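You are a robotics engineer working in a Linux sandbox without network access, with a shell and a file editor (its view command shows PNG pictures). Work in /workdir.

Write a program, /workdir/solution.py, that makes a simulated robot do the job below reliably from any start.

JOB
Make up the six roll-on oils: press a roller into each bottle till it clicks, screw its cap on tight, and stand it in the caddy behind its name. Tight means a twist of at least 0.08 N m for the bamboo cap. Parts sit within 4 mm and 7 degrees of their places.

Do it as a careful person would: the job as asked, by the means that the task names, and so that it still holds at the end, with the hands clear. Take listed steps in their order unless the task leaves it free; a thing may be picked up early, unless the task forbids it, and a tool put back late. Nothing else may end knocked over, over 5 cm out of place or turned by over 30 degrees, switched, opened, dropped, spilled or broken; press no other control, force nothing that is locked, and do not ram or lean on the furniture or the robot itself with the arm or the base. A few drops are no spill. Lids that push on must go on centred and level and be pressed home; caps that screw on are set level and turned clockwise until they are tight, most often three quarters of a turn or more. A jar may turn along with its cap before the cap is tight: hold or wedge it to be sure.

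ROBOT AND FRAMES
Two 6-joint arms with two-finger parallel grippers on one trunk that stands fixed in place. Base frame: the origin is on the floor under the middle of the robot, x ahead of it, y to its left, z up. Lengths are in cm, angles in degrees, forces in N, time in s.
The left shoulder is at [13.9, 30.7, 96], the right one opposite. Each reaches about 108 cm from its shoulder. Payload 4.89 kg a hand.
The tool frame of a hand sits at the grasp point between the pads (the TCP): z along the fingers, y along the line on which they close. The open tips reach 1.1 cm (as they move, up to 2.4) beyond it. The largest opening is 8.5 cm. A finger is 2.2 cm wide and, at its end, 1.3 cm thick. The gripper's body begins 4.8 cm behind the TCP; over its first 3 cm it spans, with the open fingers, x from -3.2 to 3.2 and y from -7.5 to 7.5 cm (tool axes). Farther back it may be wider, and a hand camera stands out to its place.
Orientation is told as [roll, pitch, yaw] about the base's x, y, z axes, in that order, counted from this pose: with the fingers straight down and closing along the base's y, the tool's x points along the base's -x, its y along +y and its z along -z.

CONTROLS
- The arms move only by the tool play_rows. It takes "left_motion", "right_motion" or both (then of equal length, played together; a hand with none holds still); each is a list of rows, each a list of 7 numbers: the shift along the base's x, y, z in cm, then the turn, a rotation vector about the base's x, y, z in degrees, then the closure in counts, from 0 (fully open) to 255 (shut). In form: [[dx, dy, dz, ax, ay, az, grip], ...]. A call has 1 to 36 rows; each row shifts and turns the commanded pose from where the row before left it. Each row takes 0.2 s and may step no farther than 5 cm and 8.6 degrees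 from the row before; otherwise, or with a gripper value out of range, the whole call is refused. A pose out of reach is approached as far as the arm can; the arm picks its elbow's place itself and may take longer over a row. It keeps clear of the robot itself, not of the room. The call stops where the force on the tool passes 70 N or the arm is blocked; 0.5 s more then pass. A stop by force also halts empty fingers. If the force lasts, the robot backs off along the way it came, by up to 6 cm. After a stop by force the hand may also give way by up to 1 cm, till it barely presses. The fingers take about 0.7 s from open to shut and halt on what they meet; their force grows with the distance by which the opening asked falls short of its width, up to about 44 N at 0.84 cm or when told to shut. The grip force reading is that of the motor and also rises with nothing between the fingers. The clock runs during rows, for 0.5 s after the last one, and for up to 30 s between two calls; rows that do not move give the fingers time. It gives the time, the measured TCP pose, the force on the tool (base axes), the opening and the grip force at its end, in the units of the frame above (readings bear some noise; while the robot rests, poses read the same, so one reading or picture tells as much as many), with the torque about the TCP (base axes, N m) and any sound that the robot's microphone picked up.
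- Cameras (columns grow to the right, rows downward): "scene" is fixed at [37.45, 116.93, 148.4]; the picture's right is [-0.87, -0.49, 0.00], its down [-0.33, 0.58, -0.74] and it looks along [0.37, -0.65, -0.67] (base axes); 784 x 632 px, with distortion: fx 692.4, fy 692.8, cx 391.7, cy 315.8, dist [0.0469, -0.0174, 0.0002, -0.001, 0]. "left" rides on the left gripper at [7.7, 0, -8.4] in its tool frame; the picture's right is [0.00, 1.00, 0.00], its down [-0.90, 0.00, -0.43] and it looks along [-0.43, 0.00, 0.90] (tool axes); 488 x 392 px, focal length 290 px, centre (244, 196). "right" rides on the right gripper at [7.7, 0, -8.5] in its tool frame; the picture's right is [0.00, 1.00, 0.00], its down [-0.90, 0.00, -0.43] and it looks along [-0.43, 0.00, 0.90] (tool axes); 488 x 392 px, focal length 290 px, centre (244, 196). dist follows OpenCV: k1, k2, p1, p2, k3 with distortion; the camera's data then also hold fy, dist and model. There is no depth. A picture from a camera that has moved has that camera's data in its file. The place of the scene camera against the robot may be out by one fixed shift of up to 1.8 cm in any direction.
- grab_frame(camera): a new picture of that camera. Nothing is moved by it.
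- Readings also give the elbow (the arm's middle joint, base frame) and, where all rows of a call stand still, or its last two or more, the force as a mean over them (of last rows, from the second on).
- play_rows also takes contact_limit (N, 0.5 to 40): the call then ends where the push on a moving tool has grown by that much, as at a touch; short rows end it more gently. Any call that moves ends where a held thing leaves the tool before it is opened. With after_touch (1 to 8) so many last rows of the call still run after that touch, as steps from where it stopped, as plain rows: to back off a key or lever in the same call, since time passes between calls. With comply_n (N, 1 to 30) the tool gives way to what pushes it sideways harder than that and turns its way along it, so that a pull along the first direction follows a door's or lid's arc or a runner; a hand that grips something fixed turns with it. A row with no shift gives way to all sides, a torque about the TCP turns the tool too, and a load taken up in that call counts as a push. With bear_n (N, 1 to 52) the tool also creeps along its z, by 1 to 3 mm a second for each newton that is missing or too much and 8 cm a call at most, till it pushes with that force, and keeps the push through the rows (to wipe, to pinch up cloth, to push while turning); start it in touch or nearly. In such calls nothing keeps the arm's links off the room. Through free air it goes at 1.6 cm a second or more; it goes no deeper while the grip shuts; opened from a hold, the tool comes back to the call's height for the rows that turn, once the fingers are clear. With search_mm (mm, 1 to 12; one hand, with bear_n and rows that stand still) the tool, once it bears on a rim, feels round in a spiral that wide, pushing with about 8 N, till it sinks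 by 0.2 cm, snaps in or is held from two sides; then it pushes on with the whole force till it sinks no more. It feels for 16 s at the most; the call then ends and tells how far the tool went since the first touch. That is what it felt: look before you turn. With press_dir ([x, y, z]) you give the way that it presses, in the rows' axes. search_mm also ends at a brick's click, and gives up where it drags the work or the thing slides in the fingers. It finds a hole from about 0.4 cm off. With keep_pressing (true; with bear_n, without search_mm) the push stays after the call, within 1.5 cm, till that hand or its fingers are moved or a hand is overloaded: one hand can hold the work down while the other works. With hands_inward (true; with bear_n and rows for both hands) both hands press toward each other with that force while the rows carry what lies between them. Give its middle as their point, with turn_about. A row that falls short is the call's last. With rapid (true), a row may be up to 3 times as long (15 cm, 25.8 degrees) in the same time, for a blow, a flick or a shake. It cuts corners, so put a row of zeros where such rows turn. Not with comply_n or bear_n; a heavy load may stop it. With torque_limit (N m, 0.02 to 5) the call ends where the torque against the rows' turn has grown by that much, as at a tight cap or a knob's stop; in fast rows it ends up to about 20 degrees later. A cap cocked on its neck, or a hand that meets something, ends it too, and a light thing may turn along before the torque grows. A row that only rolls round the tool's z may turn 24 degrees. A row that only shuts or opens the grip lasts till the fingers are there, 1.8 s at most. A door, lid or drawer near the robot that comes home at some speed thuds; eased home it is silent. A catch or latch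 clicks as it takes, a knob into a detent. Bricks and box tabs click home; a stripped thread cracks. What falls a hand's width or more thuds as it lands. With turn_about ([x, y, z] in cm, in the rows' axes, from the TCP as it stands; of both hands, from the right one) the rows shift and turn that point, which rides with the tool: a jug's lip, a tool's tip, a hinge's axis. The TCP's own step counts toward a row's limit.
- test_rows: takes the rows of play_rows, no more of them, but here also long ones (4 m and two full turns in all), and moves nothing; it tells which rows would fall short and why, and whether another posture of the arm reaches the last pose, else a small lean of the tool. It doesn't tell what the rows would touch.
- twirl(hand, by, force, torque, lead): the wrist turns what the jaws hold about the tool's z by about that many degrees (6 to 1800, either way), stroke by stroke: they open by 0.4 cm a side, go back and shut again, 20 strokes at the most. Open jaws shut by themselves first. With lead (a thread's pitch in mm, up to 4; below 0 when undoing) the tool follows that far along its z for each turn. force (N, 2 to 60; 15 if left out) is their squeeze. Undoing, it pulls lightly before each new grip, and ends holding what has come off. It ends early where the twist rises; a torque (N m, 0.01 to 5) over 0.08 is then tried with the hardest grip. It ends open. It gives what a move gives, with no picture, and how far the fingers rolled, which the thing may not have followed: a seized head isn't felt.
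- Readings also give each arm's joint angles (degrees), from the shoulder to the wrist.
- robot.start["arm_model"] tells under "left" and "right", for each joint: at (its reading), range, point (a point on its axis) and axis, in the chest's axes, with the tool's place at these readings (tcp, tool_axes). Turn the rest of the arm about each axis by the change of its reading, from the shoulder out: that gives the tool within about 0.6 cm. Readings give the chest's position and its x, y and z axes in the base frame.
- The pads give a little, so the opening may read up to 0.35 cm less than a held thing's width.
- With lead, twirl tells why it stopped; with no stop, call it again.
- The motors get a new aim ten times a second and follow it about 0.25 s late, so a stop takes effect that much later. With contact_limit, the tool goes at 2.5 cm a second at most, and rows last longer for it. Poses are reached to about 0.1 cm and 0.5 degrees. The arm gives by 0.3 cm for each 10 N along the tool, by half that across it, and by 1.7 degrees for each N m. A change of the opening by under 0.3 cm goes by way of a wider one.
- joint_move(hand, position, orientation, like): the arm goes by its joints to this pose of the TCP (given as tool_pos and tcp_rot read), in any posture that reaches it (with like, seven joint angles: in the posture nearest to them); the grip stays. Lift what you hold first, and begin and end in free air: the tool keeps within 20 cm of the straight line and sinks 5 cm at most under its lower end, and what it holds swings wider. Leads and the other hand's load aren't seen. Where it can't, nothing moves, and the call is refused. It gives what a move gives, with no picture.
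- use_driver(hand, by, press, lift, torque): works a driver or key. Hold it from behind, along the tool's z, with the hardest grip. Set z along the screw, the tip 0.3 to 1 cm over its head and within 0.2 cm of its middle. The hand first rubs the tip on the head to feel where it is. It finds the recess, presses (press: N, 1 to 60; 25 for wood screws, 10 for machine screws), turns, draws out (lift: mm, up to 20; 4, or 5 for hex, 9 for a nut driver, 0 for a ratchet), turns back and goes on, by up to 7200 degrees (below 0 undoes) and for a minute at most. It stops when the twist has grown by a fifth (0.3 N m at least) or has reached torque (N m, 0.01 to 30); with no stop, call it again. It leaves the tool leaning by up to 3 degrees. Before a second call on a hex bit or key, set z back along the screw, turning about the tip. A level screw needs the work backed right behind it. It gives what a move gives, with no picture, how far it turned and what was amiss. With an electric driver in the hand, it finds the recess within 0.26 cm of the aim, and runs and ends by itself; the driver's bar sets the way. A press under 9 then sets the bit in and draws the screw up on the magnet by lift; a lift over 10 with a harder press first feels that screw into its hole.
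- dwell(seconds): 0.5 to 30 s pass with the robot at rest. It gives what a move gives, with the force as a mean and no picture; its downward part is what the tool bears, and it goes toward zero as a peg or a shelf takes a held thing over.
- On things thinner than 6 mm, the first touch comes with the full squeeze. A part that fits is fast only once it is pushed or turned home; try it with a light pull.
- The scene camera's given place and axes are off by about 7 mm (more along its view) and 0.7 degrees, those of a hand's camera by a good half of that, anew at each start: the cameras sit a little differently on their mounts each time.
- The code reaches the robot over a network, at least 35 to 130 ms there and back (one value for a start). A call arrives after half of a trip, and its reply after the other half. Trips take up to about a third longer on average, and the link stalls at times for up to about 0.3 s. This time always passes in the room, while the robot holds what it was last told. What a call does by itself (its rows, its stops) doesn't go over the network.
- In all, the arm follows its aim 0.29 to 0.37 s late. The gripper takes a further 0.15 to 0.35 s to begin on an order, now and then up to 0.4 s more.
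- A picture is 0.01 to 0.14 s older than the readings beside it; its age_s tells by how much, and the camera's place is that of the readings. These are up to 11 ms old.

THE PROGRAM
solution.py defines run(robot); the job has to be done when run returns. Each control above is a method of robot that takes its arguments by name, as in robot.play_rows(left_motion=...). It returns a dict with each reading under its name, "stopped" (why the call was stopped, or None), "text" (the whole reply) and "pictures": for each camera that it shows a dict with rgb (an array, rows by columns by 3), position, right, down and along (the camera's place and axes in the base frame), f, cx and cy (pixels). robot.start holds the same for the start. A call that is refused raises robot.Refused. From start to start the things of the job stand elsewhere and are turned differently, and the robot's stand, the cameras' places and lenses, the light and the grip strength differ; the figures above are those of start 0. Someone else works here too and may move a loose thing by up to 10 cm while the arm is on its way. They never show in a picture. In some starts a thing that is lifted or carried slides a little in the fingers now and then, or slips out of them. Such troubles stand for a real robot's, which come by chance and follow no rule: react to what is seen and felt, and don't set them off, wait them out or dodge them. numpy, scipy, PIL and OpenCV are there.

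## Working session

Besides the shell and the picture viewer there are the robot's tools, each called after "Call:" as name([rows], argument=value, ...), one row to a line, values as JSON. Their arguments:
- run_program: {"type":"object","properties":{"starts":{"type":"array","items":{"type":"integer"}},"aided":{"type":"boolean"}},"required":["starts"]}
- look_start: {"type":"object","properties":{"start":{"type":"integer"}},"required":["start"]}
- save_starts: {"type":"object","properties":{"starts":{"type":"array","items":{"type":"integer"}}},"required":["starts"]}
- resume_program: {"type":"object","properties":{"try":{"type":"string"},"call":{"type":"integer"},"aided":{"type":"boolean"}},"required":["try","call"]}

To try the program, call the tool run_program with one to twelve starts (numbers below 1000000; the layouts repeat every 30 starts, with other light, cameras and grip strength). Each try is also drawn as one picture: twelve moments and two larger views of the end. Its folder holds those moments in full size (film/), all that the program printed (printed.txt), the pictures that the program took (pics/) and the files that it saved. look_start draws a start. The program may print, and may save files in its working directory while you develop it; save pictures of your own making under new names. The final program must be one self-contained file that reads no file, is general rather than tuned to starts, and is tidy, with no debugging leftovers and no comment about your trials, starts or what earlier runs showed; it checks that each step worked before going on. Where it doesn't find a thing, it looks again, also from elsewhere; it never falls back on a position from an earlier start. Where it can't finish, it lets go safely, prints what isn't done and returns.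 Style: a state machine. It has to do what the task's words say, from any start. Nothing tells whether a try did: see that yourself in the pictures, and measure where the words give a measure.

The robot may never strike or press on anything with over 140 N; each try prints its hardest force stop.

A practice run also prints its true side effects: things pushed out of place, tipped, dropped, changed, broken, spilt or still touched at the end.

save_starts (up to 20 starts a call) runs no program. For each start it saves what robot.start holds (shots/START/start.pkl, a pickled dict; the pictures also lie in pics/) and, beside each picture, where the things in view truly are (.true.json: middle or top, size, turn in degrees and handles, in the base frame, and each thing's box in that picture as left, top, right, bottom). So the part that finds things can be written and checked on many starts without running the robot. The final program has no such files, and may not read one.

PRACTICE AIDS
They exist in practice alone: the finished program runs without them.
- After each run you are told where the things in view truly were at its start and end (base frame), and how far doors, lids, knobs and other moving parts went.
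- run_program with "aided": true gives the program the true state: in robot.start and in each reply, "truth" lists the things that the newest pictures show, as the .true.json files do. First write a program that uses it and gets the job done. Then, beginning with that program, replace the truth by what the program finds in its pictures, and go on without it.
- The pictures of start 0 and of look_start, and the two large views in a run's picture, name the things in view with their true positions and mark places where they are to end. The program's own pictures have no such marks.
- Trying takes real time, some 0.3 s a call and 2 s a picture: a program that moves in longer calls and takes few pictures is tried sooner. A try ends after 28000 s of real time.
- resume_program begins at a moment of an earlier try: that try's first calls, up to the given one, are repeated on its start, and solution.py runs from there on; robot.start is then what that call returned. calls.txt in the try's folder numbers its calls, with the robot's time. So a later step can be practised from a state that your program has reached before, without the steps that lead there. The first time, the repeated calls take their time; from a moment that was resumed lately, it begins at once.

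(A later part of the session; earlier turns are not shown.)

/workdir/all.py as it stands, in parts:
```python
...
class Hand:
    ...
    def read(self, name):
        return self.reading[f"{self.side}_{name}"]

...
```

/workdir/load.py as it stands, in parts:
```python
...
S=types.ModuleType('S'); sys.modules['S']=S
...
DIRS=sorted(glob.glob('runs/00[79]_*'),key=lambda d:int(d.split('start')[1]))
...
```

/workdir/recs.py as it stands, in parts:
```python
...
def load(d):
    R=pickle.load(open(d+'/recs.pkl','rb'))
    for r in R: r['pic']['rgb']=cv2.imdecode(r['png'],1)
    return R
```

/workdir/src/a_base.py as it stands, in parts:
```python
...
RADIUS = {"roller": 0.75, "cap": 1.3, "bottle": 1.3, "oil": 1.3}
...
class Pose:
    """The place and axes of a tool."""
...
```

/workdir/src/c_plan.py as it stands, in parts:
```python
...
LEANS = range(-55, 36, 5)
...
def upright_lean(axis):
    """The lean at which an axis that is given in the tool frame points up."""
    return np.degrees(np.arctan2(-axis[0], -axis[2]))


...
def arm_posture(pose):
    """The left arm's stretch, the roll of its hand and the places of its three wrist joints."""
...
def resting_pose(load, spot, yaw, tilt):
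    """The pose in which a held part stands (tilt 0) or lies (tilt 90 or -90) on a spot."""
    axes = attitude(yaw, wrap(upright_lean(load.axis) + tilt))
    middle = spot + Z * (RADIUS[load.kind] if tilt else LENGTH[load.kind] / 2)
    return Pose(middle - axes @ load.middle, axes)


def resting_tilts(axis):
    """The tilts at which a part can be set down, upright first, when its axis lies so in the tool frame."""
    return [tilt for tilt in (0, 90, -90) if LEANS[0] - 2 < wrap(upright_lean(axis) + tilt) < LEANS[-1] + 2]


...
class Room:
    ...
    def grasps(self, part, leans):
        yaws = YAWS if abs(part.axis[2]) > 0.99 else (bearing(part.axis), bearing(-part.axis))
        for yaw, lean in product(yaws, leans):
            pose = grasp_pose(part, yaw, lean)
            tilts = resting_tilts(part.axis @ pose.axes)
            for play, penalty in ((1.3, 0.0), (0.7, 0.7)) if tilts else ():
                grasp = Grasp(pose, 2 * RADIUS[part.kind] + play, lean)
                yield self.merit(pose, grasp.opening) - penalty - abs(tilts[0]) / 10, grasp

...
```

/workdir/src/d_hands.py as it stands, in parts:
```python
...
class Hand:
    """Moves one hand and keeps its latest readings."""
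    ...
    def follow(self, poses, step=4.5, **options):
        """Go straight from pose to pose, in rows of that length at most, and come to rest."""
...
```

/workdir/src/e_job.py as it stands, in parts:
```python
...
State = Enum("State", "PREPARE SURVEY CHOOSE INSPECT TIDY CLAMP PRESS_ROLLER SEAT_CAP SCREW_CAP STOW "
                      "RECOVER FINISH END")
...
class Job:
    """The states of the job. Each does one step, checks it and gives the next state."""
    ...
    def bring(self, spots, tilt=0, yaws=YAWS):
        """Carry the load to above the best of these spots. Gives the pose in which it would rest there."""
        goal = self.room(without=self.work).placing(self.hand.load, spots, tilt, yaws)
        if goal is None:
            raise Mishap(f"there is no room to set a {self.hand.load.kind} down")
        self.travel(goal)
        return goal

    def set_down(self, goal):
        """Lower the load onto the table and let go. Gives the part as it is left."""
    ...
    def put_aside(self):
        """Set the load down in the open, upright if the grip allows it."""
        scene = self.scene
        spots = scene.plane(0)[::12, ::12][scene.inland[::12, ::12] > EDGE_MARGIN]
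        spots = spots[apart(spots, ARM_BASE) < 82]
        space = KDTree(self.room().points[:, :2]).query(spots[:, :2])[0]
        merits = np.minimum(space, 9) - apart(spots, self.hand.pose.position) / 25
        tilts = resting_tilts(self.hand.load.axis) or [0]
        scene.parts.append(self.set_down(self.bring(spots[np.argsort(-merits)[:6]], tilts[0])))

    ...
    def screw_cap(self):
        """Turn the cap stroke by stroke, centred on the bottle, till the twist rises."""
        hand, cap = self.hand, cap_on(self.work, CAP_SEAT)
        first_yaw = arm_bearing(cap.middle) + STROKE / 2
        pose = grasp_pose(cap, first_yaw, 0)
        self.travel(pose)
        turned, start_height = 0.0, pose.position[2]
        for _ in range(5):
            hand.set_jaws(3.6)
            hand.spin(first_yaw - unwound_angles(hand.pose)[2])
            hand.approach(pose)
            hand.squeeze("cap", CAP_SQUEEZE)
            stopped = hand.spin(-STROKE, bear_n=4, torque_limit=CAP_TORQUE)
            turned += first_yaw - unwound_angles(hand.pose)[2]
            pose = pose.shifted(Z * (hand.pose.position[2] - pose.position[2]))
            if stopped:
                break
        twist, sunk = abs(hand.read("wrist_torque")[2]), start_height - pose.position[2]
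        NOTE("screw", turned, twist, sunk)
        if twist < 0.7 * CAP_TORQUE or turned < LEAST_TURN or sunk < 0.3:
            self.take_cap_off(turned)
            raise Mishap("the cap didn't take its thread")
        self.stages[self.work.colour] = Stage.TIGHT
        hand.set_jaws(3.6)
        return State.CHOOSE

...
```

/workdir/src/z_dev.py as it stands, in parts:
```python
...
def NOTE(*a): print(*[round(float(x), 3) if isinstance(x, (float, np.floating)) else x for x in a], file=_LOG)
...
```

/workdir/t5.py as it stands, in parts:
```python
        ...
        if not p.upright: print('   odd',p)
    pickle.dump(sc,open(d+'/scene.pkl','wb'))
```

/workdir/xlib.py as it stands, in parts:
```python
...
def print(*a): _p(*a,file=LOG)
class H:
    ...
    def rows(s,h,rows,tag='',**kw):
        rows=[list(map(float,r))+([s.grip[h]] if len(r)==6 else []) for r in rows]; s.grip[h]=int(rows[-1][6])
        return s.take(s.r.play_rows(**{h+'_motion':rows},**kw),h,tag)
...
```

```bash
        self.hand.set_jaws(max(self.hand.opening, min(self.hand.opening + 1.0, 4.0)))
        self.travel(self.hand.pose.shifted(Z * max(0.0, self.scene.table + 18 - self.hand.pose.position[2])))
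        self.vise.release()
        self.work = None

    def recover(self):
        """Get both hands free and begin again from what a new survey shows."""
        self.mishaps += 1
        if self.mishaps > MAX_MISHAPS:
            return State.FINISH
        self.clear_hands()
        self.scene.parts, self.searches = [], 0
        return State.SURVEY

    def finish(self):
        try:
            self.clear_hands()
            self.travel(Pose(np.array([self.scene.edge, 55.0, self.scene.table + 30]), DOWN))
        except (Mishap, self.hand.robot.Refused) as trouble:
            print(f"The hands aren't clear: {trouble}.")
        left_to_do = ("roller, cap and caddy", "cap and caddy", "tightening and caddy", "caddy")
        for colour in self.loose_colours():
            print(f"Not done for the {colour} oil: {left_to_do[self.stages[colour] - 1]}.")
        print(f"{len(self.scene.stowed)} of {len(OILS)} oils are made up and stand in the caddy.")
        return State.END


def run(robot):
    job, state = Job(robot), State.PREPARE
    for step in count():
        if state is State.END:
            return
        if step >= MAX_STEPS:
            state = State.FINISH
        try:
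            state = getattr(job, state.name.lower())()
        except (Mishap, robot.Refused) as trouble:
            print(f"{state.name}: {trouble}.")
            state = State.RECOVER
E
python - <<'E'
a=open('/workdir/src/a_base.py').read()
a=a.replace("from enum import Enum, IntEnum, auto","from enum import Enum, IntEnum").replace("import combinations, product","import combinations, count, product").replace("from scipy.spatial.transform","from scipy.spatial import KDTree\nfrom scipy.spatial.transform")
a=a.replace('''    def to_base(self, points):''','''    def change_to(self, other):
        """The shift and the turn that lead to another pose."""
        twist = Rotation.from_matrix(other.axes @ self.axes.T).as_rotvec(degrees=True)
        return np.r_[other.position - self.position, twist]

    def to_base(self, points):''')
a=a.replace('''    def covers(self, points, margin=0.0):
        local = np.abs((points - self.top) @ turn(Z, self.yaw))
        return (local[..., 0] < self.size[0] / 2 + margin) & (local[..., 1] < self.size[1] / 2 + margin)
''','''    def distance(self, points):
        """How far points lie outside the box as seen from above; below zero within it."""
        return (np.abs((points - self.top) @ turn(Z, self.yaw)) - np.array(self.size) / 2)[..., :2].max(-1)

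    def covers(self, points, margin=0.0):
        return self.distance(points) < margin
''')
a=a.replace('floor: float = 0.0  #','floor: float = -np.inf  #')
a=a.replace('''def turn(axis, degrees):
    return Rotation.from_rotvec(np.asarray(axis, float) * np.radians(degrees)).as_matrix()


def heading(degrees):
    return turn(Z, degrees) @ X
''','''def turn(axis, degrees):
    return cv2.Rodrigues(axis * np.radians(degrees))[0]


def heading(degrees):
    return np.array([np.cos(np.radians(degrees)), np.sin(np.radians(degrees)), 0.0])
''')
open('/workdir/src/a_base.py','w').write(a)
b=open('/workdir/src/b_vision.py').read()
b=b.replace('''def outline_score(''','''def shows_cap(oil, views):
    return vote(views, "cap", oil.rings([(LENGTH["oil"] - 1.2, 0.4)], 6), 1).mean() > 0.5


def outline_score(''',1)
open('/workdir/src/b_vision.py','w').write(b)
E
cat > src/z_dev.py <<'E'


# ======== development harness
import pickle, time, traceback
np.set_printoptions(precision=2, suppress=True, linewidth=200)
_LOG = open('log.txt', 'w', buffering=1)
def NOTE(*a): print(*[round(float(x), 3) if isinstance(x, (float, np.floating)) else x for x in a], file=_LOG)
class Proxy:
    def __init__(s, r):
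        s.r, s.start, s.Refused, s.last, s.n, s.truth, s.recs, s.state = r, r.start, r.Refused, r.start, 0, r.start.get('truth') or [], [], ''
    def note(s, name, h, kw, r):
        s.n += 1; s.last = r
        extra = [l[:140] for l in r['text'].split('\n') if not l.startswith(('left_', 'right_', 'chest', 'clock', 'left joints', 'right joints', 'truth'))]
        NOTE(f"  #{s.n} t{r['clock']}", h[0], name, r[h + '_tool_pos'], r[h + '_tcp_rot'], 'F', r[h + '_ft_force'], 'Tz', r[h + '_wrist_torque'][2], 'w', r[h + '_gripper_width'], r[h + '_gripper_force'], kw or '', extra or '')
        return r
    def play_rows(s, **kw):
        h = 'left' if 'left_motion' in kw else 'right'
        return s.note(f"{len(kw[h + '_motion'])}r", h, {k: v for k, v in kw.items() if 'motion' not in k}, s.r.play_rows(**kw))
    def __getattr__(s, name): return lambda **kw: s.note(name, kw.get('hand', 'left'), '', getattr(s.r, name)(**kw))
    def grab_frame(s, camera):
        r = s.r.grab_frame(camera=camera); s.n += 1; p = r['pictures'][camera]; s.truth = r.get('truth') or []
        s.recs.append(dict(tag=s.state, n=s.n, pic={k: v for k, v in p.items() if k != 'rgb'}, png=cv2.imencode('.png', p['rgb'])[1], last={k: v for k, v in s.last.items() if k not in ('pictures', 'truth', 'text')}, truth=s.truth))
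        return r
    def near(s, part):
        c = [t for t in s.truth if {'oil': 'bottle'}.get(part.kind, part.kind) in t['name']]
        if not c: return None
        t = min(c, key=lambda t: np.linalg.norm(part.middle - t['centre']))
        return t['name'][:6], 'err', part.middle - t['centre'], 'tilt', t['tilt']
def _wrap(name):
    f = getattr(Job, name)
    def g(job):
        r = job.hand.robot; r.state = name; t0 = time.process_time()
        if name != 'choose': NOTE('==', name, f'call {r.n}', job.work and job.work.colour, job.target and (job.target.kind, job.target.colour, job.target.middle))
        try: out = f(job)
        except Exception as e:
            NOTE('!! MISHAP', name, repr(e))
            if not isinstance(e, Mishap): NOTE(traceback.format_exc())
            raise
        sc = job.scene
        if name == 'survey':
            NOTE('SCENE', [sum(p.kind == k for p in sc.parts) for k in SHAPES], 'table', sc.table, 'edge', sc.edge, 'mount', job.mount, sc.caddy, 'stowed', sc.stowed, 'fallen', [p for p in sc.parts if not p.upright], 'cpu', time.process_time() - t0)
        if name == 'inspect': NOTE('FOUND', job.target and (job.target.kind, job.target.colour, job.target.middle, round(job.target.tilt), r.near(job.target)), 'cpu', time.process_time() - t0)
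        if name == 'clamp': NOTE('WORK', job.work.middle)
        if name in ('survey', 'inspect'): r.recs[-1]['job'] = pickle.dumps(dict(mount=job.mount, table=sc.table, caddy=sc.caddy and vars(sc.caddy), parts=[vars(p) for p in sc.parts]))
        return out
    setattr(Job, name, g)
for _s in State:
    if _s is not State.END: _wrap(_s.name.lower())
_feel = Hand.feel_down
def _feel2(s, goal, start, force=3):
    h = _feel(s, goal, start, force); NOTE('FEEL', s.load and s.load.kind, h, 'xy', (s.pose.position - goal.position)[:2], 'lean', round(upright_lean(goal.axes[2])), 'click', s.clicked); return h
Hand.feel_down = _feel2
_run = run
def run(robot):
    p = Proxy(robot); t0 = time.time()
    try: _run(p)
    finally:
        pickle.dump(p.recs, open('recs.pkl', 'wb')); NOTE('REAL', time.time() - t0, 'cpu', time.process_time())
E
cat > build.sh <<'E'
#!/bin/bash
# build.sh dev [extra.py] | final
cd /workdir
if [ "$1" = final ]; then cat src/[a-y]_*.py | grep -v '^ *NOTE(' > solution.py; else cat src/[a-y]_*.py src/z_dev.py $2 > solution.py; fi
python -m py_compile solution.py && wc -l solution.py
E
chmod +x build.sh; ./build.sh dev
(OMP_NUM_THREADS=1 python t5.py 0 > o0.txt 2>&1 &) ; OMP_NUM_THREADS=1 python t5.py 1 > o1.txt 2>&1; sleep 8; cat o0.txt o1.txt | cut -c1-150
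```

```text
1435 solution.py
runs/007_start1 [6, 6, 6] 4.0 74.04
runs/007_start3 [6, 6, 6] 5.8 73.97
runs/007_start5 [6, 6, 5] 7.1 74.11
   BAD roller insert [74.2 95.5 75.1] Part(kind='roller', middle=array([82.68, 92.6 , 75.23]), axis=array([0., 0., 1.]), colour='', floor=np.float64(7
runs/009_start7 [6, 6, 6] 4.7 73.92
runs/009_start9 [6, 6, 6] 2.8 74.09
runs/009_start11 [6, 6, 5] 3.3 74.04
   BAD roller insert [64.6 96.  75.1] Part(kind='roller', middle=array([81.05, 92.4 , 75.16]), axis=array([0., 0., 1.]), colour='', floor=np.float64(7
runs/009_start13 [6, 6, 5] 8.0 74.03
   BAD roller insert [66.8 94.6 75.1] Part(kind='roller', middle=array([64.55, 82.75, 75.15]), axis=array([0., 0., 1.]), colour='', floor=np.float64(7
runs/009_start15 [6, 6, 6] 9.0 73.98
   BAD roller insert [90.  83.2 75.1] Part(kind='roller', middle=array([90.2 , 83.18, 74.88]), axis=array([ 0.69,  0.16, -0.71]), colour='', floor=np.
   odd Part(kind='roller', middle=array([90.2 , 83.18, 74.88]), axis=array([ 0.69,  0.16, -0.71]), colour='', floor=np.float64(73.97775095722689))
runs/007_start2 [6, 6, 6] 3.2 74.06
runs/007_start4 [6, 6, 6] 7.1 73.87
runs/007_start6 [6, 6, 5] 11.7 73.99
runs/009_start8 [6, 6, 6] 6.6 73.93
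runs/009_start10 [6, 6, 6] 3.7 74.16
runs/009_start12 [6, 6, 6] 8.8 74.01
runs/009_start14 [6, 6, 6] 7.7 74.04
runs/009_start16 [6, 5, 5] 5.4 74.1
   BAD roller insert [71.2 97.4 75.1] Part(kind='roller', middle=array([84.13, 80.23, 75.22]), axis=array([0., 0., 1.]), colour='', floor=np.float64(7
   BAD bamboo cap [81.9  9.1 75.6] Part(kind='cap', middle=array([84.  , 16.1 , 75.65]), axis=array([0., 0., 1.]), colour='', floor=np.float64(74.0960
```

```bash
cd /workdir
cat > dry.py <<'E'
from load import *
import traceback
S.NOTE=lambda *a:None
class Fake:
    class Refused(Exception): pass
    def __init__(s):
        s.p={'left':S.Pose(np.array([50.,56,106]),S.DOWN),'right':S.Pose(np.array([56.,1,102]),S.DOWN)}; s.w={'left':8.5,'right':8.5}; s.t=0; s.bad=0; s.start=s.rep(); s.turn=0
    def rep(s,stop=None,text=''):
        d=dict(stopped=stop,text=text)
        for h in s.p: d.update({h+'_tool_pos':s.p[h].position,h+'_tcp_rot':s.p[h].angles,h+'_gripper_width':s.w[h],h+'_wrist_torque':[0,0,.3]})
        return d
    def play_rows(s,**kw):
        h='left' if 'left_motion' in kw else 'right'; rows=kw[h+'_motion']; assert len(rows)<=36; stop=None
        for r in rows:
            r=np.array(r); assert np.linalg.norm(r[:3])<=5 and (np.linalg.norm(r[3:6])<=8.6 or np.abs(r[:5]).max()==0),r
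            s.p[h]=S.Pose(s.p[h].position+r[:3],S.Rotation.from_rotvec(r[3:6],degrees=True).as_matrix()@s.p[h].axes); s.t+=.2
            if h=='left':
                a=S.arm_posture(s.p[h])
                if a[0]>82.5 or abs(a[1])>172: s.bad+=1; s.why=(STATE,s.p[h].position,s.p[h].angles,a[:2])
            if 'torque_limit' in kw:
                s.turn-=r[5]; s.p[h].position[2]+=r[5]/1200
                if s.turn>720: stop='torque'; s.turn=0; break
        s.t+=.6
        w=8.5*(1-rows[-1][6]/255); s.w[h]=max(w,s.thing if h=='left' else 2.6) if w<2.1 else w
        return s.rep(stop,'heard: snap')
    def joint_move(s,hand,position,orientation,like):
        s.p[hand]=S.Pose(np.array(position),S.Rotation.from_euler('xyz',orientation,degrees=True).as_matrix()@S.DOWN); return s.rep()
    def grab_frame(s,camera): s.t+=.2; return dict(pictures={camera:None})
sq=S.Hand.squeeze
def squeeze(s,kind,opening=0): s.robot.thing=2*S.RADIUS[kind]; sq(s,kind,opening)
S.Hand.squeeze=squeeze
def feel(s,goal,start,force=3): s.follow([goal]); LEAN.append(round(S.upright_lean(goal.axes[2]))); return 0
S.Hand.feel_down=feel
S.Job.views=lambda s,shots:[]
S.Job.detect=lambda s,v,a:s.scene.parts.append(s.target) if a is not True else s.scene.parts.extend(s.truth)
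S.calibrate=lambda p:(np.zeros(6),None); S.shows_cap=lambda *a:True; S.fit_caddy=lambda c,v,f:(c,1)
for d in DIRS[int(sys.argv[1])::2]:
    sc=pickle.load(open(d+'/scene.pkl','rb')); r=Fake(); j=S.Job(r); j.truth=sc.parts; LEAN=[]
    def ff(v,j=j,sc=sc):
        for k in ('table','edge','inland','card','caddy','board'): setattr(j.scene,k,getattr(sc,k))
        return True
    j.scene.find_table=j.scene.find_card=lambda f:None; j.scene.find_fixtures=ff; j.parts_are_missing=lambda:False
    st=S.State.PREPARE; seq=[]; t0=time.time(); spots=[]
    while st is not S.State.END and len(seq)<200:
        STATE=st.name
        if st is S.State.TIDY: print('  tidy',j.target.kind,j.target.middle,round(j.target.tilt),j.purpose)
        if st is S.State.CLAMP: spots.append(j.spot[:2].round().tolist())
        try: was=st; st=getattr(j,st.name.lower())(); seq.append(st)
        except S.Mishap as e: print('  MISHAP',st,e); break
        if was is S.State.SURVEY: j.truth=[]
    print(d,len(seq),'sim',round(r.t),'cpu',round(time.time()-t0),'bad',r.bad,r.bad and r.why,LEAN,spots[0],spots[-1])
E
(OMP_NUM_THREADS=1 python dry.py 0 > o0.txt 2>&1 &) ; OMP_NUM_THREADS=1 python dry.py 1 > o1.txt 2>&1; sleep 15; cat o0.txt o1.txt | cut -c1-420
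```

```text
6 of 6 oils are made up and stand in the caddy.
runs/007_start1 84 sim 1012 cpu 24 bad 0 0 [0, -10, 0, 5, 0, 0, 0, 5, 0, 0, 0, 5, 0, 0, 0, 5, 0, 0, 0, 0, 0, 0, 0, 5] [64.0, 21.0] [64.0, 21.0]
6 of 6 oils are made up and stand in the caddy.
runs/007_start3 84 sim 1010 cpu 23 bad 0 0 [0, 0, 0, 0, 0, 15, 0, 0, 0, 0, 0, 0, 0, 0, 0, 0, 0, 0, 0, 0, 0, 10, 0, 0] [64.0, 23.0] [64.0, 24.0]
Not done for the green oil: roller, cap and caddy.
5 of 6 oils are made up and stand in the caddy.
runs/007_start5 69 sim 821 cpu 19 bad 0 0 [0, 0, 0, 5, 0, 5, 0, 0, 0, 0, 0, 0, 0, 0, 0, 0, 0, 5, 0, 0] [64.0, 18.0] [64.0, 18.0]
6 of 6 oils are made up and stand in the caddy.
runs/009_start7 84 sim 1023 cpu 23 bad 0 0 [0, 5, 0, 15, 0, 0, 0, 5, 0, 0, 0, 0, 0, 0, 0, 0, 0, 0, 0, 0, 0, 0, 0, 10] [63.0, 13.0] [63.0, 35.0]
  tidy roller [100.43  48.55  75.22] 0 State.TIDY
6 of 6 oils are made up and stand in the caddy.
runs/009_start9 87 sim 1029 cpu 21 bad 0 0 [10, 0, 0, 0, 0, 0, 0, 0, 5, 0, 0, 0, 0, 0, 0, 0, 0, 0, 0, 0, 5, 0, 0, 0, 0] [64.0, 22.0] [64.0, 24.0]
Not done for the green oil: roller, cap and caddy.
5 of 6 oils are made up and stand in the caddy.
runs/009_start11 69 sim 811 cpu 20 bad 0 0 [0, 0, 0, 10, 0, 0, 0, 5, 0, 0, 0, 5, 0, 0, 0, 5, 0, 5, 0, 10] [64.0, 24.0] [64.0, 24.0]
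Not done for the green oil: roller, cap and caddy.
5 of 6 oils are made up and stand in the caddy.
runs/009_start13 69 sim 818 cpu 16 bad 0 0 [0, 0, 0, 5, 0, 0, 0, 0, 0, 0, 0, 0, 0, 0, 0, 5, 0, 0, 0, 0] [64.0, 13.0] [64.0, 24.0]
  MISHAP State.CHOOSE the hand can't get at the next part
runs/009_start15 70 sim 848 cpu 18 bad 0 0 [0, 0, 0, 5, 0, 0, 0, 15, 0, 0, 0, 0, 0, 0, 0, 0, 0, 0, 0, 0, 0] [64.0, 12.0] [64.0, 18.0]
6 of 6 oils are made up and stand in the caddy.
runs/007_start2 84 sim 1015 cpu 21 bad 0 0 [0, 5, 0, 0, 0, 0, 0, 5, 0, 5, 0, 15, 0, 0, 0, 0, 0, 0, 0, 0, 0, 0, 0, 10] [64.0, 12.0] [64.0, 31.0]
6 of 6 oils are made up and stand in the caddy.
runs/007_start4 84 sim 1014 cpu 19 bad 0 0 [0, 0, 0, 5, 0, 0, 0, 10, 0, 0, 0, 0, 0, 0, 0, 0, 0, 0, 0, 0, 0, 5, 0, 5] [64.0, 12.0] [64.0, 19.0]
Not done for the blue oil: roller, cap and caddy.
5 of 6 oils are made up and stand in the caddy.
runs/007_start6 69 sim 814 cpu 18 bad 0 0 [0, 0, 0, 5, 0, 5, 0, 0, 0, 0, 0, 0, 0, 0, 0, 0, 0, 0, 0, 0] [64.0, 16.0] [64.0, 16.0]
6 of 6 oils are made up and stand in the caddy.
runs/009_start8 84 sim 1017 cpu 23 bad 0 0 [0, 0, 0, 0, 0, 0, 0, 5, 0, 0, 0, 0, 0, 0, 0, 5, 0, 0, 0, 0, 0, 0, 0, 0] [64.0, 12.0] [64.0, 16.0]
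6 of 6 oils are made up and stand in the caddy.
runs/009_start10 84 sim 1018 cpu 20 bad 0 0 [0, 0, 0, 10, 0, 0, 0, 5, 0, 15, 0, 5, 0, 0, 0, 5, 0, 0, 0, 10, 0, 0, 0, 5] [64.0, 13.0] [64.0, 13.0]
6 of 6 oils are made up and stand in the caddy.
runs/009_start12 84 sim 1015 cpu 20 bad 6 ('PRESS_ROLLER', array([90.52, 95.76, 81.25]), array([ -7.49, -16.25,  79.36]), (np.float64(82.9852062457491), np.float64(38.6221056690921))) [0, 0, 0, 5, 0, 0, 0, 0, 0, 0, 0, 0, 0, 0, 0, 0, 0, 0, 0, 0, 0, 30, 0, 0] [64.0, 13.0] [64.0, 24.0]
6 of 6 oils are made up and stand in the caddy.
runs/009_start14 84 sim 1018 cpu 20 bad 0 0 [0, 10, 0, 0, 0, 0, 0, 0, 0, 0, 0, 0, 0, 0, 0, 0, 0, 0, 0, 0, 0, 0, 0, 0] [64.0, 18.0] [64.0, 24.0]
Not done for the blue oil: roller, cap and caddy.
5 of 6 oils are made up and stand in the caddy.
runs/009_start16 69 sim 810 cpu 19 bad 0 0 [0, 0, 0, 0, 0, 0, 0, 0, 0, 15, 0, 0, 0, 0, 0, 0, 0, 0, 0, 0] [64.0, 26.0] [64.0, 26.0]
```

```bash
cd /workdir && python - <<'E'
p=open('src/c_plan.py').read()
p=p.replace("for tilt in (0, 90, -90) if LEANS[0] - 2","for tilt in (0, 90, -90, 135, -135) if LEANS[0] - 2")
p=p.replace("((1.3, 0.0), (0.7, 0.7)) if tilts else ():","((1.3, 0.0), (0.7, 0.7)):")
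p=p.replace("stands (tilt 0) or lies (tilt 90 or -90) on a spot","stands (tilt 0) or lies on a spot")
open('src/c_plan.py','w').write(p)
j=open('src/e_job.py').read()
j=j.replace('''        tilts = resting_tilts(self.hand.load.axis) or [0]
        scene.parts.append(self.set_down(self.bring(spots[np.argsort(-merits)[:6]], tilts[0])))''','''        goal = self.bring(spots[np.argsort(-merits)[:6]], resting_tilts(self.hand.load.axis)[0])
        scene.parts.append(self.set_down(goal))''')
open('src/e_job.py','w').write(j)
E
cat > /tmp/one.py <<'E'

# stop after first oil
_stow=Job.stow
def _st(job):
    _stow(job); return State.FINISH
Job.stow=_st
MAX_MISHAPS=1
E
./build.sh dev /tmp/one.py
```

```text
1442 solution.py
```

Call:
run_program(starts=[0,1,2], aided=true)

```text
start 0: the program ran to its end; ended at 715 s after 336 calls; force stops 0; side effects: none; picture: runs/010_start0/film.png
truly, at the start (base frame, cm): walnut oil caddy middle [91.2, 49.1, 75.6], turned -76.0 degrees; red roll-on bottle middle [77.2, 55.4, 77.7], turned -46.0 degrees; orange roll-on bottle middle [65.9, 48.5, 77.7], turned 58.0 degrees; yellow roll-on bottle middle [73.1, 47.9, 77.7], turned 28.0 degrees; green roll-on bottle middle [79.8, 41.8, 77.7], turned 107.0 degrees; blue roll-on bottle middle [66.8, 57.6, 77.7], turned -114.0 degrees; purple roll-on bottle middle [75.2, 60.9, 77.7], turned -91.0 degrees; roller insert middle [63.6, 73.8, 75.1], turned -122.0 degrees; bamboo cap middle [72.9, 29.1, 75.6], turned -96.0 degrees; roller insert middle [80.1, 60.6, 75.1], turned 129.0 degrees; bamboo cap middle [67.0, 30.8, 75.6], turned -120.0 degrees; roller insert middle [92.6, 73.6, 75.1], turned 145.0 degrees; bamboo cap middle [73.8, 13.0, 75.6], turned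 -70.0 degrees; roller insert middle [92.8, 77.1, 75.1], turned -95.0 degrees; bamboo cap middle [67.6, 43.1, 75.6], turned -103.0 degrees; roller insert middle [83.2, 97.0, 75.1], turned 85.0 degrees
truly, at the end (base frame, cm): walnut oil caddy middle [91.2, 49.1, 75.6], turned -76.0 degrees; red roll-on bottle middle [64.0, 20.9, 77.7], turned 134.0 degrees; orange roll-on bottle middle [65.9, 48.5, 77.7], turned 58.0 degrees; yellow roll-on bottle middle [73.1, 47.9, 77.7], turned 28.0 degrees; green roll-on bottle middle [79.8, 41.8, 77.7], turned 107.0 degrees; blue roll-on bottle middle [66.8, 57.6, 77.7], turned -114.0 degrees; purple roll-on bottle middle [75.2, 60.9, 77.7], turned -91.0 degrees; roller insert middle [63.6, 73.8, 75.1], turned -122.0 degrees; bamboo cap middle [72.9, 29.1, 75.6], turned -96.0 degrees; roller insert middle [64.0, 20.9, 81.7], turned -67.0 degrees; bamboo cap middle [67.0, 30.8, 75.6], turned -120.0 degrees; roller insert middle [92.6, 73.6, 75.1], turned 145.0 degrees; bamboo cap middle [73.8, 13.0, 75.6], turned -70.0 degrees; roller insert middle [92.8, 77.1, 75.1], turned -95.0 degrees; bamboo cap middle [67.6, 43.1, 75.6], turned -103.0 degrees; roller insert middle [83.2, 97.0, 75.1], turned 85.0 degrees
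SCREW_CAP: the cap didn't take its thread.
SCREW_CAP: the cap didn't take its thread.
Not done for the red oil: cap and caddy.
Not done for the orange oil: roller, cap and caddy.
Not done for the yellow oil: roller, cap and caddy.
Not done for the green oil: roller, cap and caddy.
Not done for the blue oil: roller, cap and caddy.
Not done for the purple oil: roller, cap and caddy.
0 of 6 oils are made up and stand in the caddy.

start 1: the program ran to its end; ended at 541 s after 252 calls; force stops 0; side effects: none; picture: runs/010_start1/film.png
truly, at the start (base frame, cm): walnut oil caddy middle [93.2, 49.8, 75.6], turned -89.0 degrees; red roll-on bottle middle [83.0, 38.3, 77.7], turned -101.0 degrees; orange roll-on bottle middle [75.3, 69.3, 77.7], turned -91.0 degrees; yellow roll-on bottle middle [76.4, 43.0, 77.7], turned 74.0 degrees; green roll-on bottle middle [75.5, 35.8, 77.7], turned -84.0 degrees; blue roll-on bottle middle [73.6, 49.6, 77.7], turned -78.0 degrees; purple roll-on bottle middle [72.1, 56.0, 77.7], turned -49.0 degrees; roller insert middle [91.7, 71.8, 75.1], turned -22.0 degrees; bamboo cap middle [70.0, 39.4, 75.6], turned -72.0 degrees; roller insert middle [68.3, 60.4, 75.1], turned -44.0 degrees; bamboo cap middle [68.7, 29.7, 75.6], turned -54.0 degrees; roller insert middle [81.1, 51.2, 75.1], turned 96.0 degrees; bamboo cap middle [74.7, 13.1, 75.6], turned 104.0 degrees; roller insert middle [66.1, 87.7, 75.1], turned 47.0 degrees; bamboo cap middle [77.8, 30.3, 75.6], turned -63.0 degrees; roller insert middle [87.5, 74.2, 75.1], turned -26.0 degrees
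truly, at the end (base frame, cm): walnut oil caddy middle [93.2, 49.8, 75.6], turned -89.0 degrees; red roll-on bottle middle [63.8, 20.9, 77.7], turned -162.0 degrees; orange roll-on bottle middle [75.3, 69.3, 77.7], turned -91.0 degrees; yellow roll-on bottle middle [64.1, 11.9, 77.7], turned -47.0 degrees; green roll-on bottle middle [75.5, 35.8, 77.7], turned -84.0 degrees; blue roll-on bottle middle [73.6, 49.6, 77.7], turned -78.0 degrees; purple roll-on bottle middle [72.1, 56.0, 77.7], turned -49.0 degrees; roller insert middle [80.0, 23.1, 75.1], turned -142.0 degrees; bamboo cap middle [70.0, 39.4, 75.6], turned -72.0 degrees; roller insert middle [68.3, 60.4, 75.1], turned -44.0 degrees; bamboo cap middle [68.7, 29.7, 75.6], turned -54.0 degrees; roller insert middle [81.1, 51.2, 75.1], turned 96.0 degrees; bamboo cap middle [74.7, 13.1, 75.6], turned 104.0 degrees; roller insert middle [66.1, 87.7, 75.1], turned 47.0 degrees; bamboo cap middle [77.8, 30.3, 75.6], turned -63.0 degrees; roller insert middle [64.1, 11.9, 81.7], turned 172.0 degrees
PRESS_ROLLER: the roller didn't click in.
SCREW_CAP: the cap didn't take its thread.
Not done for the red oil: roller, cap and caddy.
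Not done for the orange oil: roller, cap and caddy.
Not done for the yellow oil: cap and caddy.
Not done for the green oil: roller, cap and caddy.
Not done for the blue oil: roller, cap and caddy.
Not done for the purple oil: roller, cap and caddy.
0 of 6 oils are made up and stand in the caddy.

start 2: the program ran to its end; ended at 375 s after 193 calls; force stops 0; side effects: none; picture: runs/010_start2/film.png
truly, at the start (base frame, cm): walnut oil caddy middle [93.1, 49.0, 75.6], turned -106.0 degrees; red roll-on bottle middle [79.4, 56.6, 77.7], turned -61.0 degrees; orange roll-on bottle middle [66.2, 64.6, 77.7], turned 147.0 degrees; yellow roll-on bottle middle [78.4, 43.8, 77.7], turned 108.0 degrees; green roll-on bottle middle [76.6, 37.3, 77.7], turned -55.0 degrees; blue roll-on bottle middle [73.1, 65.5, 77.7], turned -98.0 degrees; purple roll-on bottle middle [78.8, 63.8, 77.7], turned -83.0 degrees; roller insert middle [86.9, 74.7, 75.1], turned -60.0 degrees; bamboo cap middle [67.3, 34.4, 75.6], turned -71.0 degrees; roller insert middle [87.8, 84.9, 75.1], turned -128.0 degrees; bamboo cap middle [66.0, 26.6, 75.6], turned -125.0 degrees; roller insert middle [69.2, 52.1, 75.1], turned -52.0 degrees; bamboo cap middle [68.6, 16.6, 75.6], turned -61.0 degrees; roller insert middle [64.4, 51.8, 75.1], turned 20.0 degrees; bamboo cap middle [75.4, 28.1, 75.6], turned -91.0 degrees; roller insert middle [92.3, 74.8, 75.1], turned -119.0 degrees
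truly, at the end (base frame, cm): walnut oil caddy middle [93.1, 49.0, 75.6], turned -106.0 degrees; red roll-on bottle middle [79.4, 56.6, 77.7], turned -61.0 degrees; orange roll-on bottle middle [66.2, 64.6, 77.7], turned 147.0 degrees; yellow roll-on bottle middle [78.4, 43.8, 77.7], turned 108.0 degrees; green roll-on bottle middle [93.5, 46.0, 78.7], turned 5.0 degrees; blue roll-on bottle middle [73.1, 65.5, 77.7], turned -98.0 degrees; purple roll-on bottle middle [78.8, 63.8, 77.7], turned -83.0 degrees; roller insert middle [86.9, 74.7, 75.1], turned -60.0 degrees; bamboo cap middle [67.3, 34.4, 75.6], turned -71.0 degrees; roller insert middle [87.8, 84.9, 75.1], turned -128.0 degrees; bamboo cap middle [66.0, 26.6, 75.6], turned -125.0 degrees; roller insert middle [69.2, 52.1, 75.1], turned -52.0 degrees; bamboo cap middle [68.6, 16.6, 75.6], turned -61.0 degrees; roller insert middle [64.4, 51.8, 75.1], turned 20.0 degrees; bamboo cap middle [75.4, 28.1, 75.6], turned -91.0 degrees; bamboo cap middle [93.5, 46.0, 82.9], turned -28.0 degrees
Not done for the red oil: roller, cap and caddy.
Not done for the orange oil: roller, cap and caddy.
Not done for the yellow oil: roller, cap and caddy.
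Not done for the blue oil: roller, cap and caddy.
Not done for the purple oil: roller, cap and caddy.
1 of 6 oils are made up and stand in the caddy.
```

```bash
cd /workdir; for s in 0 1 2; do echo "#### $s"; grep -v '^  #' runs/010_start$s/log.txt | cut -c1-260; done
```

```text
#### 0
== prepare call 0 None None
== survey call 2 None None
SCENE [6, 6, 6, 0] table 73.924 edge 59.5 mount [ 0.07 -0.25 -0.91 -0.02  0.   -0.37] Block(top=array([91.07, 49.14, 77.12]), yaw=np.float64(283.9050333786011), size=(35.0, 8.0, 3.2)) stowed [] fallen [] cpu 16.664
== inspect call 30 None ('bottle', 'red', array([77.1 , 55.48, 77.62]))
FOUND ('bottle', 'red', array([77.07, 55.45, 77.62]), 0, ('red ro', 'err', array([-0.13,  0.05, -0.08]), 'tilt', 0)) cpu 1.491
== clamp call 36 None ('bottle', 'red', array([77.07, 55.45, 77.62]))
FEEL bottle -0.03 xy [-0.03  0.07] lean 0 click False
WORK [63.99 21.07 77.62]
== inspect call 58 red ('roller', '', array([80.08, 60.62, 75.05]))
FOUND ('roller', '', array([80.05, 60.6 , 75.05]), 0, ('roller', 'err', array([-0.05,  0.  , -0.05]), 'tilt', 0)) cpu 1.478
== press_roller call 65 red ('roller', '', array([80.05, 60.6 , 75.05]))
FEEL roller 0.01 xy [0.04 0.05] lean 0 click True
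== inspect call 81 red ('cap', '', array([82.1 , 21.78, 75.47]))
FOUND ('cap', '', array([82.07, 21.77, 75.47]), 0, ('bamboo', 'err', array([ 9.17, -7.33, -0.13]), 'tilt', 0)) cpu 1.435
== seat_cap call 88 red ('cap', '', array([82.07, 21.77, 75.47]))
FEEL cap 0.38 xy [-0.03 -0.  ] lean 0 click True
FEEL cap 0.43 xy [0.02 0.03] lean 0 click True
FEEL cap 1.41 xy [-0.08 -0.09] lean 0 click True
FEEL cap 1.41 xy [0.1  0.03] lean 0 click True
FEEL cap 1.65 xy [-0.1   0.03] lean 0 click True
FEEL cap 0.45 xy [0.03 0.02] lean 0 click True
== screw_cap call 132 red ('cap', '', array([82.07, 21.77, 75.47]))
screw 748.251 0.13 0.667
!! MISHAP screw_cap Mishap("the cap didn't take its thread")
== recover call 169 red ('cap', '', array([82.07, 21.77, 75.47]))
FEEL cap -0.0 xy [-0.04 -0.07] lean 0 click True
== survey call 181 None ('cap', '', array([82.07, 21.77, 75.47]))
SCENE [5, 6, 6, 0] table 73.906 edge 59.5 mount [ 0.07 -0.25 -0.91 -0.02  0.   -0.37] Block(top=array([91.08, 49.13, 77.11]), yaw=np.float64(283.8788934326172), size=(35.0, 8.0, 3.2)) stowed [] fallen [] cpu 10.848
== inspect call 210 None ('bottle', 'red', array([63.9 , 21.15, 77.61]))
FOUND ('bottle', 'red', array([63.85, 21.12, 77.61]), 0, ('red ro', 'err', array([-0.05,  0.02, -0.09]), 'tilt', 0)) cpu 1.458
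== clamp call 216 None ('bottle', 'red', array([63.85, 21.12, 77.61]))
FEEL bottle 0.02 xy [ 0.02 -0.01] lean 0 click True
WORK [64.   20.95 77.61]
== inspect call 237 red ('cap', '', array([82.92, 28.98, 75.46]))
FOUND ('cap', '', array([82.93, 29.  , 75.46]), 0, ('bamboo', 'err', array([10.03, -0.1 , -0.14]), 'tilt', 0)) cpu 1.519
== seat_cap call 244 red ('cap', '', array([82.93, 29.  , 75.46]))
FEEL cap 0.35 xy [ 0.   -0.05] lean 0 click True
FEEL cap 0.4 xy [0.06 0.07] lean 0 click True
FEEL cap 1.37 xy [-0.1  -0.06] lean 0 click True
FEEL cap 1.55 xy [-0.02 -0.05] lean 0 click True
FEEL cap 1.74 xy [-0.04  0.06] lean 0 click True
FEEL cap 0.43 xy [ 0.03 -0.01] lean 0 click True
== screw_cap call 286 red ('cap', '', array([82.93, 29.  , 75.46]))
screw 726.596 0.06 0.61
!! MISHAP screw_cap Mishap("the cap didn't take its thread")
== recover call 323 red ('cap', '', array([82.93, 29.  , 75.46]))
== finish call 323 red ('cap', '', array([82.93, 29.  , 75.46]))
FEEL cap 0.01 xy [-0.04 -0.04] lean 0 click True
REAL 682.691 cpu 43.707
#### 1
== prepare call 0 None None
== survey call 6 None None
SCENE [6, 6, 6, 0] table 73.789 edge 59.25 mount [0.01 0.1  0.36 0.36 0.46 0.13] Block(top=array([93.19, 49.85, 76.99]), yaw=np.float64(270.675), size=(35.0, 8.0, 3.2)) stowed [] fallen [] cpu 19.496
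== inspect call 34 None ('bottle', 'red', array([83.05, 38.32, 77.49]))
FOUND ('bottle', 'red', array([83.1 , 38.4 , 77.49]), 0, ('red ro', 'err', array([ 0.1 ,  0.1 , -0.21]), 'tilt', 0)) cpu 1.941
== clamp call 40 None ('bottle', 'red', array([83.1 , 38.4 , 77.49]))
FEEL bottle -0.01 xy [ 0.06 -0.14] lean 0 click False
WORK [63.8  20.9  77.49]
== inspect call 65 red ('roller', '', array([91.77, 71.85, 74.91]))
FOUND ('roller', '', array([91.83, 71.83, 74.91]), 0, ('roller', 'err', array([ 0.12,  0.03, -0.19]), 'tilt', 0)) cpu 1.494
== press_roller call 72 red ('roller', '', array([91.83, 71.83, 74.91]))
FEEL roller 0.11 xy [-0.03 -0.03] lean -10 click False
!! MISHAP press_roller Mishap("the roller didn't click in")
== recover call 88 red ('roller', '', array([91.83, 71.83, 74.91]))
FEEL roller -0.0 xy [0.06 0.11] lean -10 click False
== survey call 100 None ('roller', '', array([91.83, 71.83, 74.91]))
SCENE [6, 6, 6, 0] table 73.898 edge 59.25 mount [0.01 0.1  0.36 0.36 0.46 0.13] Block(top=array([93.22, 49.83, 77.1 ]), yaw=np.float64(270.45), size=(35.0, 8.0, 3.2)) stowed [] fallen [] cpu 11.825
== inspect call 129 None ('bottle', 'yellow', array([76.5 , 42.98, 77.6 ]))
FOUND ('bottle', 'yellow', array([76.4, 43. , 77.6]), 0, ('yellow', 'err', array([ 0. ,  0. , -0.1]), 'tilt', 0)) cpu 1.164
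== clamp call 135 None ('bottle', 'yellow', array([76.4, 43. , 77.6]))
FEEL bottle -0.01 xy [ 0.15 -0.08] lean 0 click False
WORK [64.14 11.87 77.6 ]
== inspect call 158 yellow ('roller', '', array([87.52, 74.27, 75.02]))
FOUND ('roller', '', array([87.55, 74.28, 75.02]), 0, ('roller', 'err', array([ 0.05,  0.08, -0.08]), 'tilt', 0)) cpu 1.264
== press_roller call 165 yellow ('roller', '', array([87.55, 74.28, 75.02]))
FEEL roller 0.09 xy [-0.09 -0.06] lean 0 click True
== inspect call 178 yellow ('cap', '', array([86.48, 27.83, 75.45]))
FOUND ('cap', '', array([86.48, 27.82, 75.45]), 0, ('bamboo', 'err', array([ 8.68, -2.48, -0.15]), 'tilt', 0)) cpu 1.366
== seat_cap call 185 yellow ('cap', '', array([86.48, 27.82, 75.45]))
FEEL cap -0.03 xy [ 0. -0.] lean 0 click True
== screw_cap call 201 yellow ('cap', '', array([86.48, 27.82, 75.45]))
screw 736.586 0.01 0.702
!! MISHAP screw_cap Mishap("the cap didn't take its thread")
== recover call 239 yellow ('cap', '', array([86.48, 27.82, 75.45]))
== finish call 239 yellow ('cap', '', array([86.48, 27.82, 75.45]))
FEEL cap 0.01 xy [ 0.05 -0.07] lean 0 click True
REAL 508.881 cpu 47.5
#### 2
== prepare call 0 None None
== survey call 6 None None
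SCENE [6, 6, 6, 0] table 74.384 edge 59.0 mount [ 0.07 -0.04 -0.02 -0.2   0.08 -0.07] Block(top=array([93.1 , 48.99, 77.58]), yaw=np.float64(253.46114196777344), size=(35.0, 8.0, 3.2)) stowed [] fallen [] cpu 17.242
== inspect call 34 None ('bottle', 'green', array([76.62, 37.3 , 78.08]))
FOUND ('bottle', 'green', array([76.62, 37.33, 78.08]), 0, ('green ', 'err', array([0.02, 0.03, 0.38]), 'tilt', 0)) cpu 1.635
== clamp call 40 None ('bottle', 'green', array([76.62, 37.33, 78.08]))
FEEL bottle 0.02 xy [0.01 0.02] lean 0 click False
WORK [63.51 12.04 78.08]
== inspect call 65 green ('roller', '', array([92.35, 74.8 , 75.51]))
FOUND ('roller', '', array([92.3 , 74.78, 75.51]), 0, ('roller', 'err', array([ 0.  , -0.02,  0.41]), 'tilt', 0)) cpu 1.425
== press_roller call 72 green ('roller', '', array([92.3 , 74.78, 75.51]))
FEEL roller 0.01 xy [-0.01  0.  ] lean 5 click True
== inspect call 88 green ('cap', '', array([94.3 , 25.68, 75.93]))
FOUND ('cap', '', array([94.33, 25.67, 75.93]), 0, ('bamboo', 'err', array([18.92, -2.43,  0.33]), 'tilt', 0)) cpu 1.695
== seat_cap call 95 green ('cap', '', array([94.33, 25.67, 75.93]))
FEEL cap 0.41 xy [0.07 0.02] lean 0 click True
FEEL cap 1.36 xy [0.01 0.  ] lean 0 click True
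FEEL cap 1.37 xy [-0.06 -0.01] lean 0 click True
FEEL cap 1.64 xy [ 0.05 -0.  ] lean 0 click True
FEEL cap 1.71 xy [ 0.07 -0.08] lean 0 click True
FEEL cap -0.01 xy [-0.01  0.01] lean 0 click True
== screw_cap call 142 green ('cap', '', array([94.33, 25.67, 75.93]))
screw 740.751 0.16 0.608
== stow call 169 green ('cap', '', array([94.33, 25.67, 75.93]))
caddy Block(top=array([93.1 , 49.03, 77.58]), yaw=np.float64(253.63364196777346), size=(35.0, 8.0, 3.2)) 0.783 Block(top=array([93.1 , 48.99, 77.58]), yaw=np.float64(253.46114196777344), size=(35.0, 8.0, 3.2))
FEEL oil -0.01 xy [-0.03  0.04] lean 0 click True
== finish call 190 None ('cap', '', array([94.33, 25.67, 75.93]))
REAL 380.256 cpu 29.379
```

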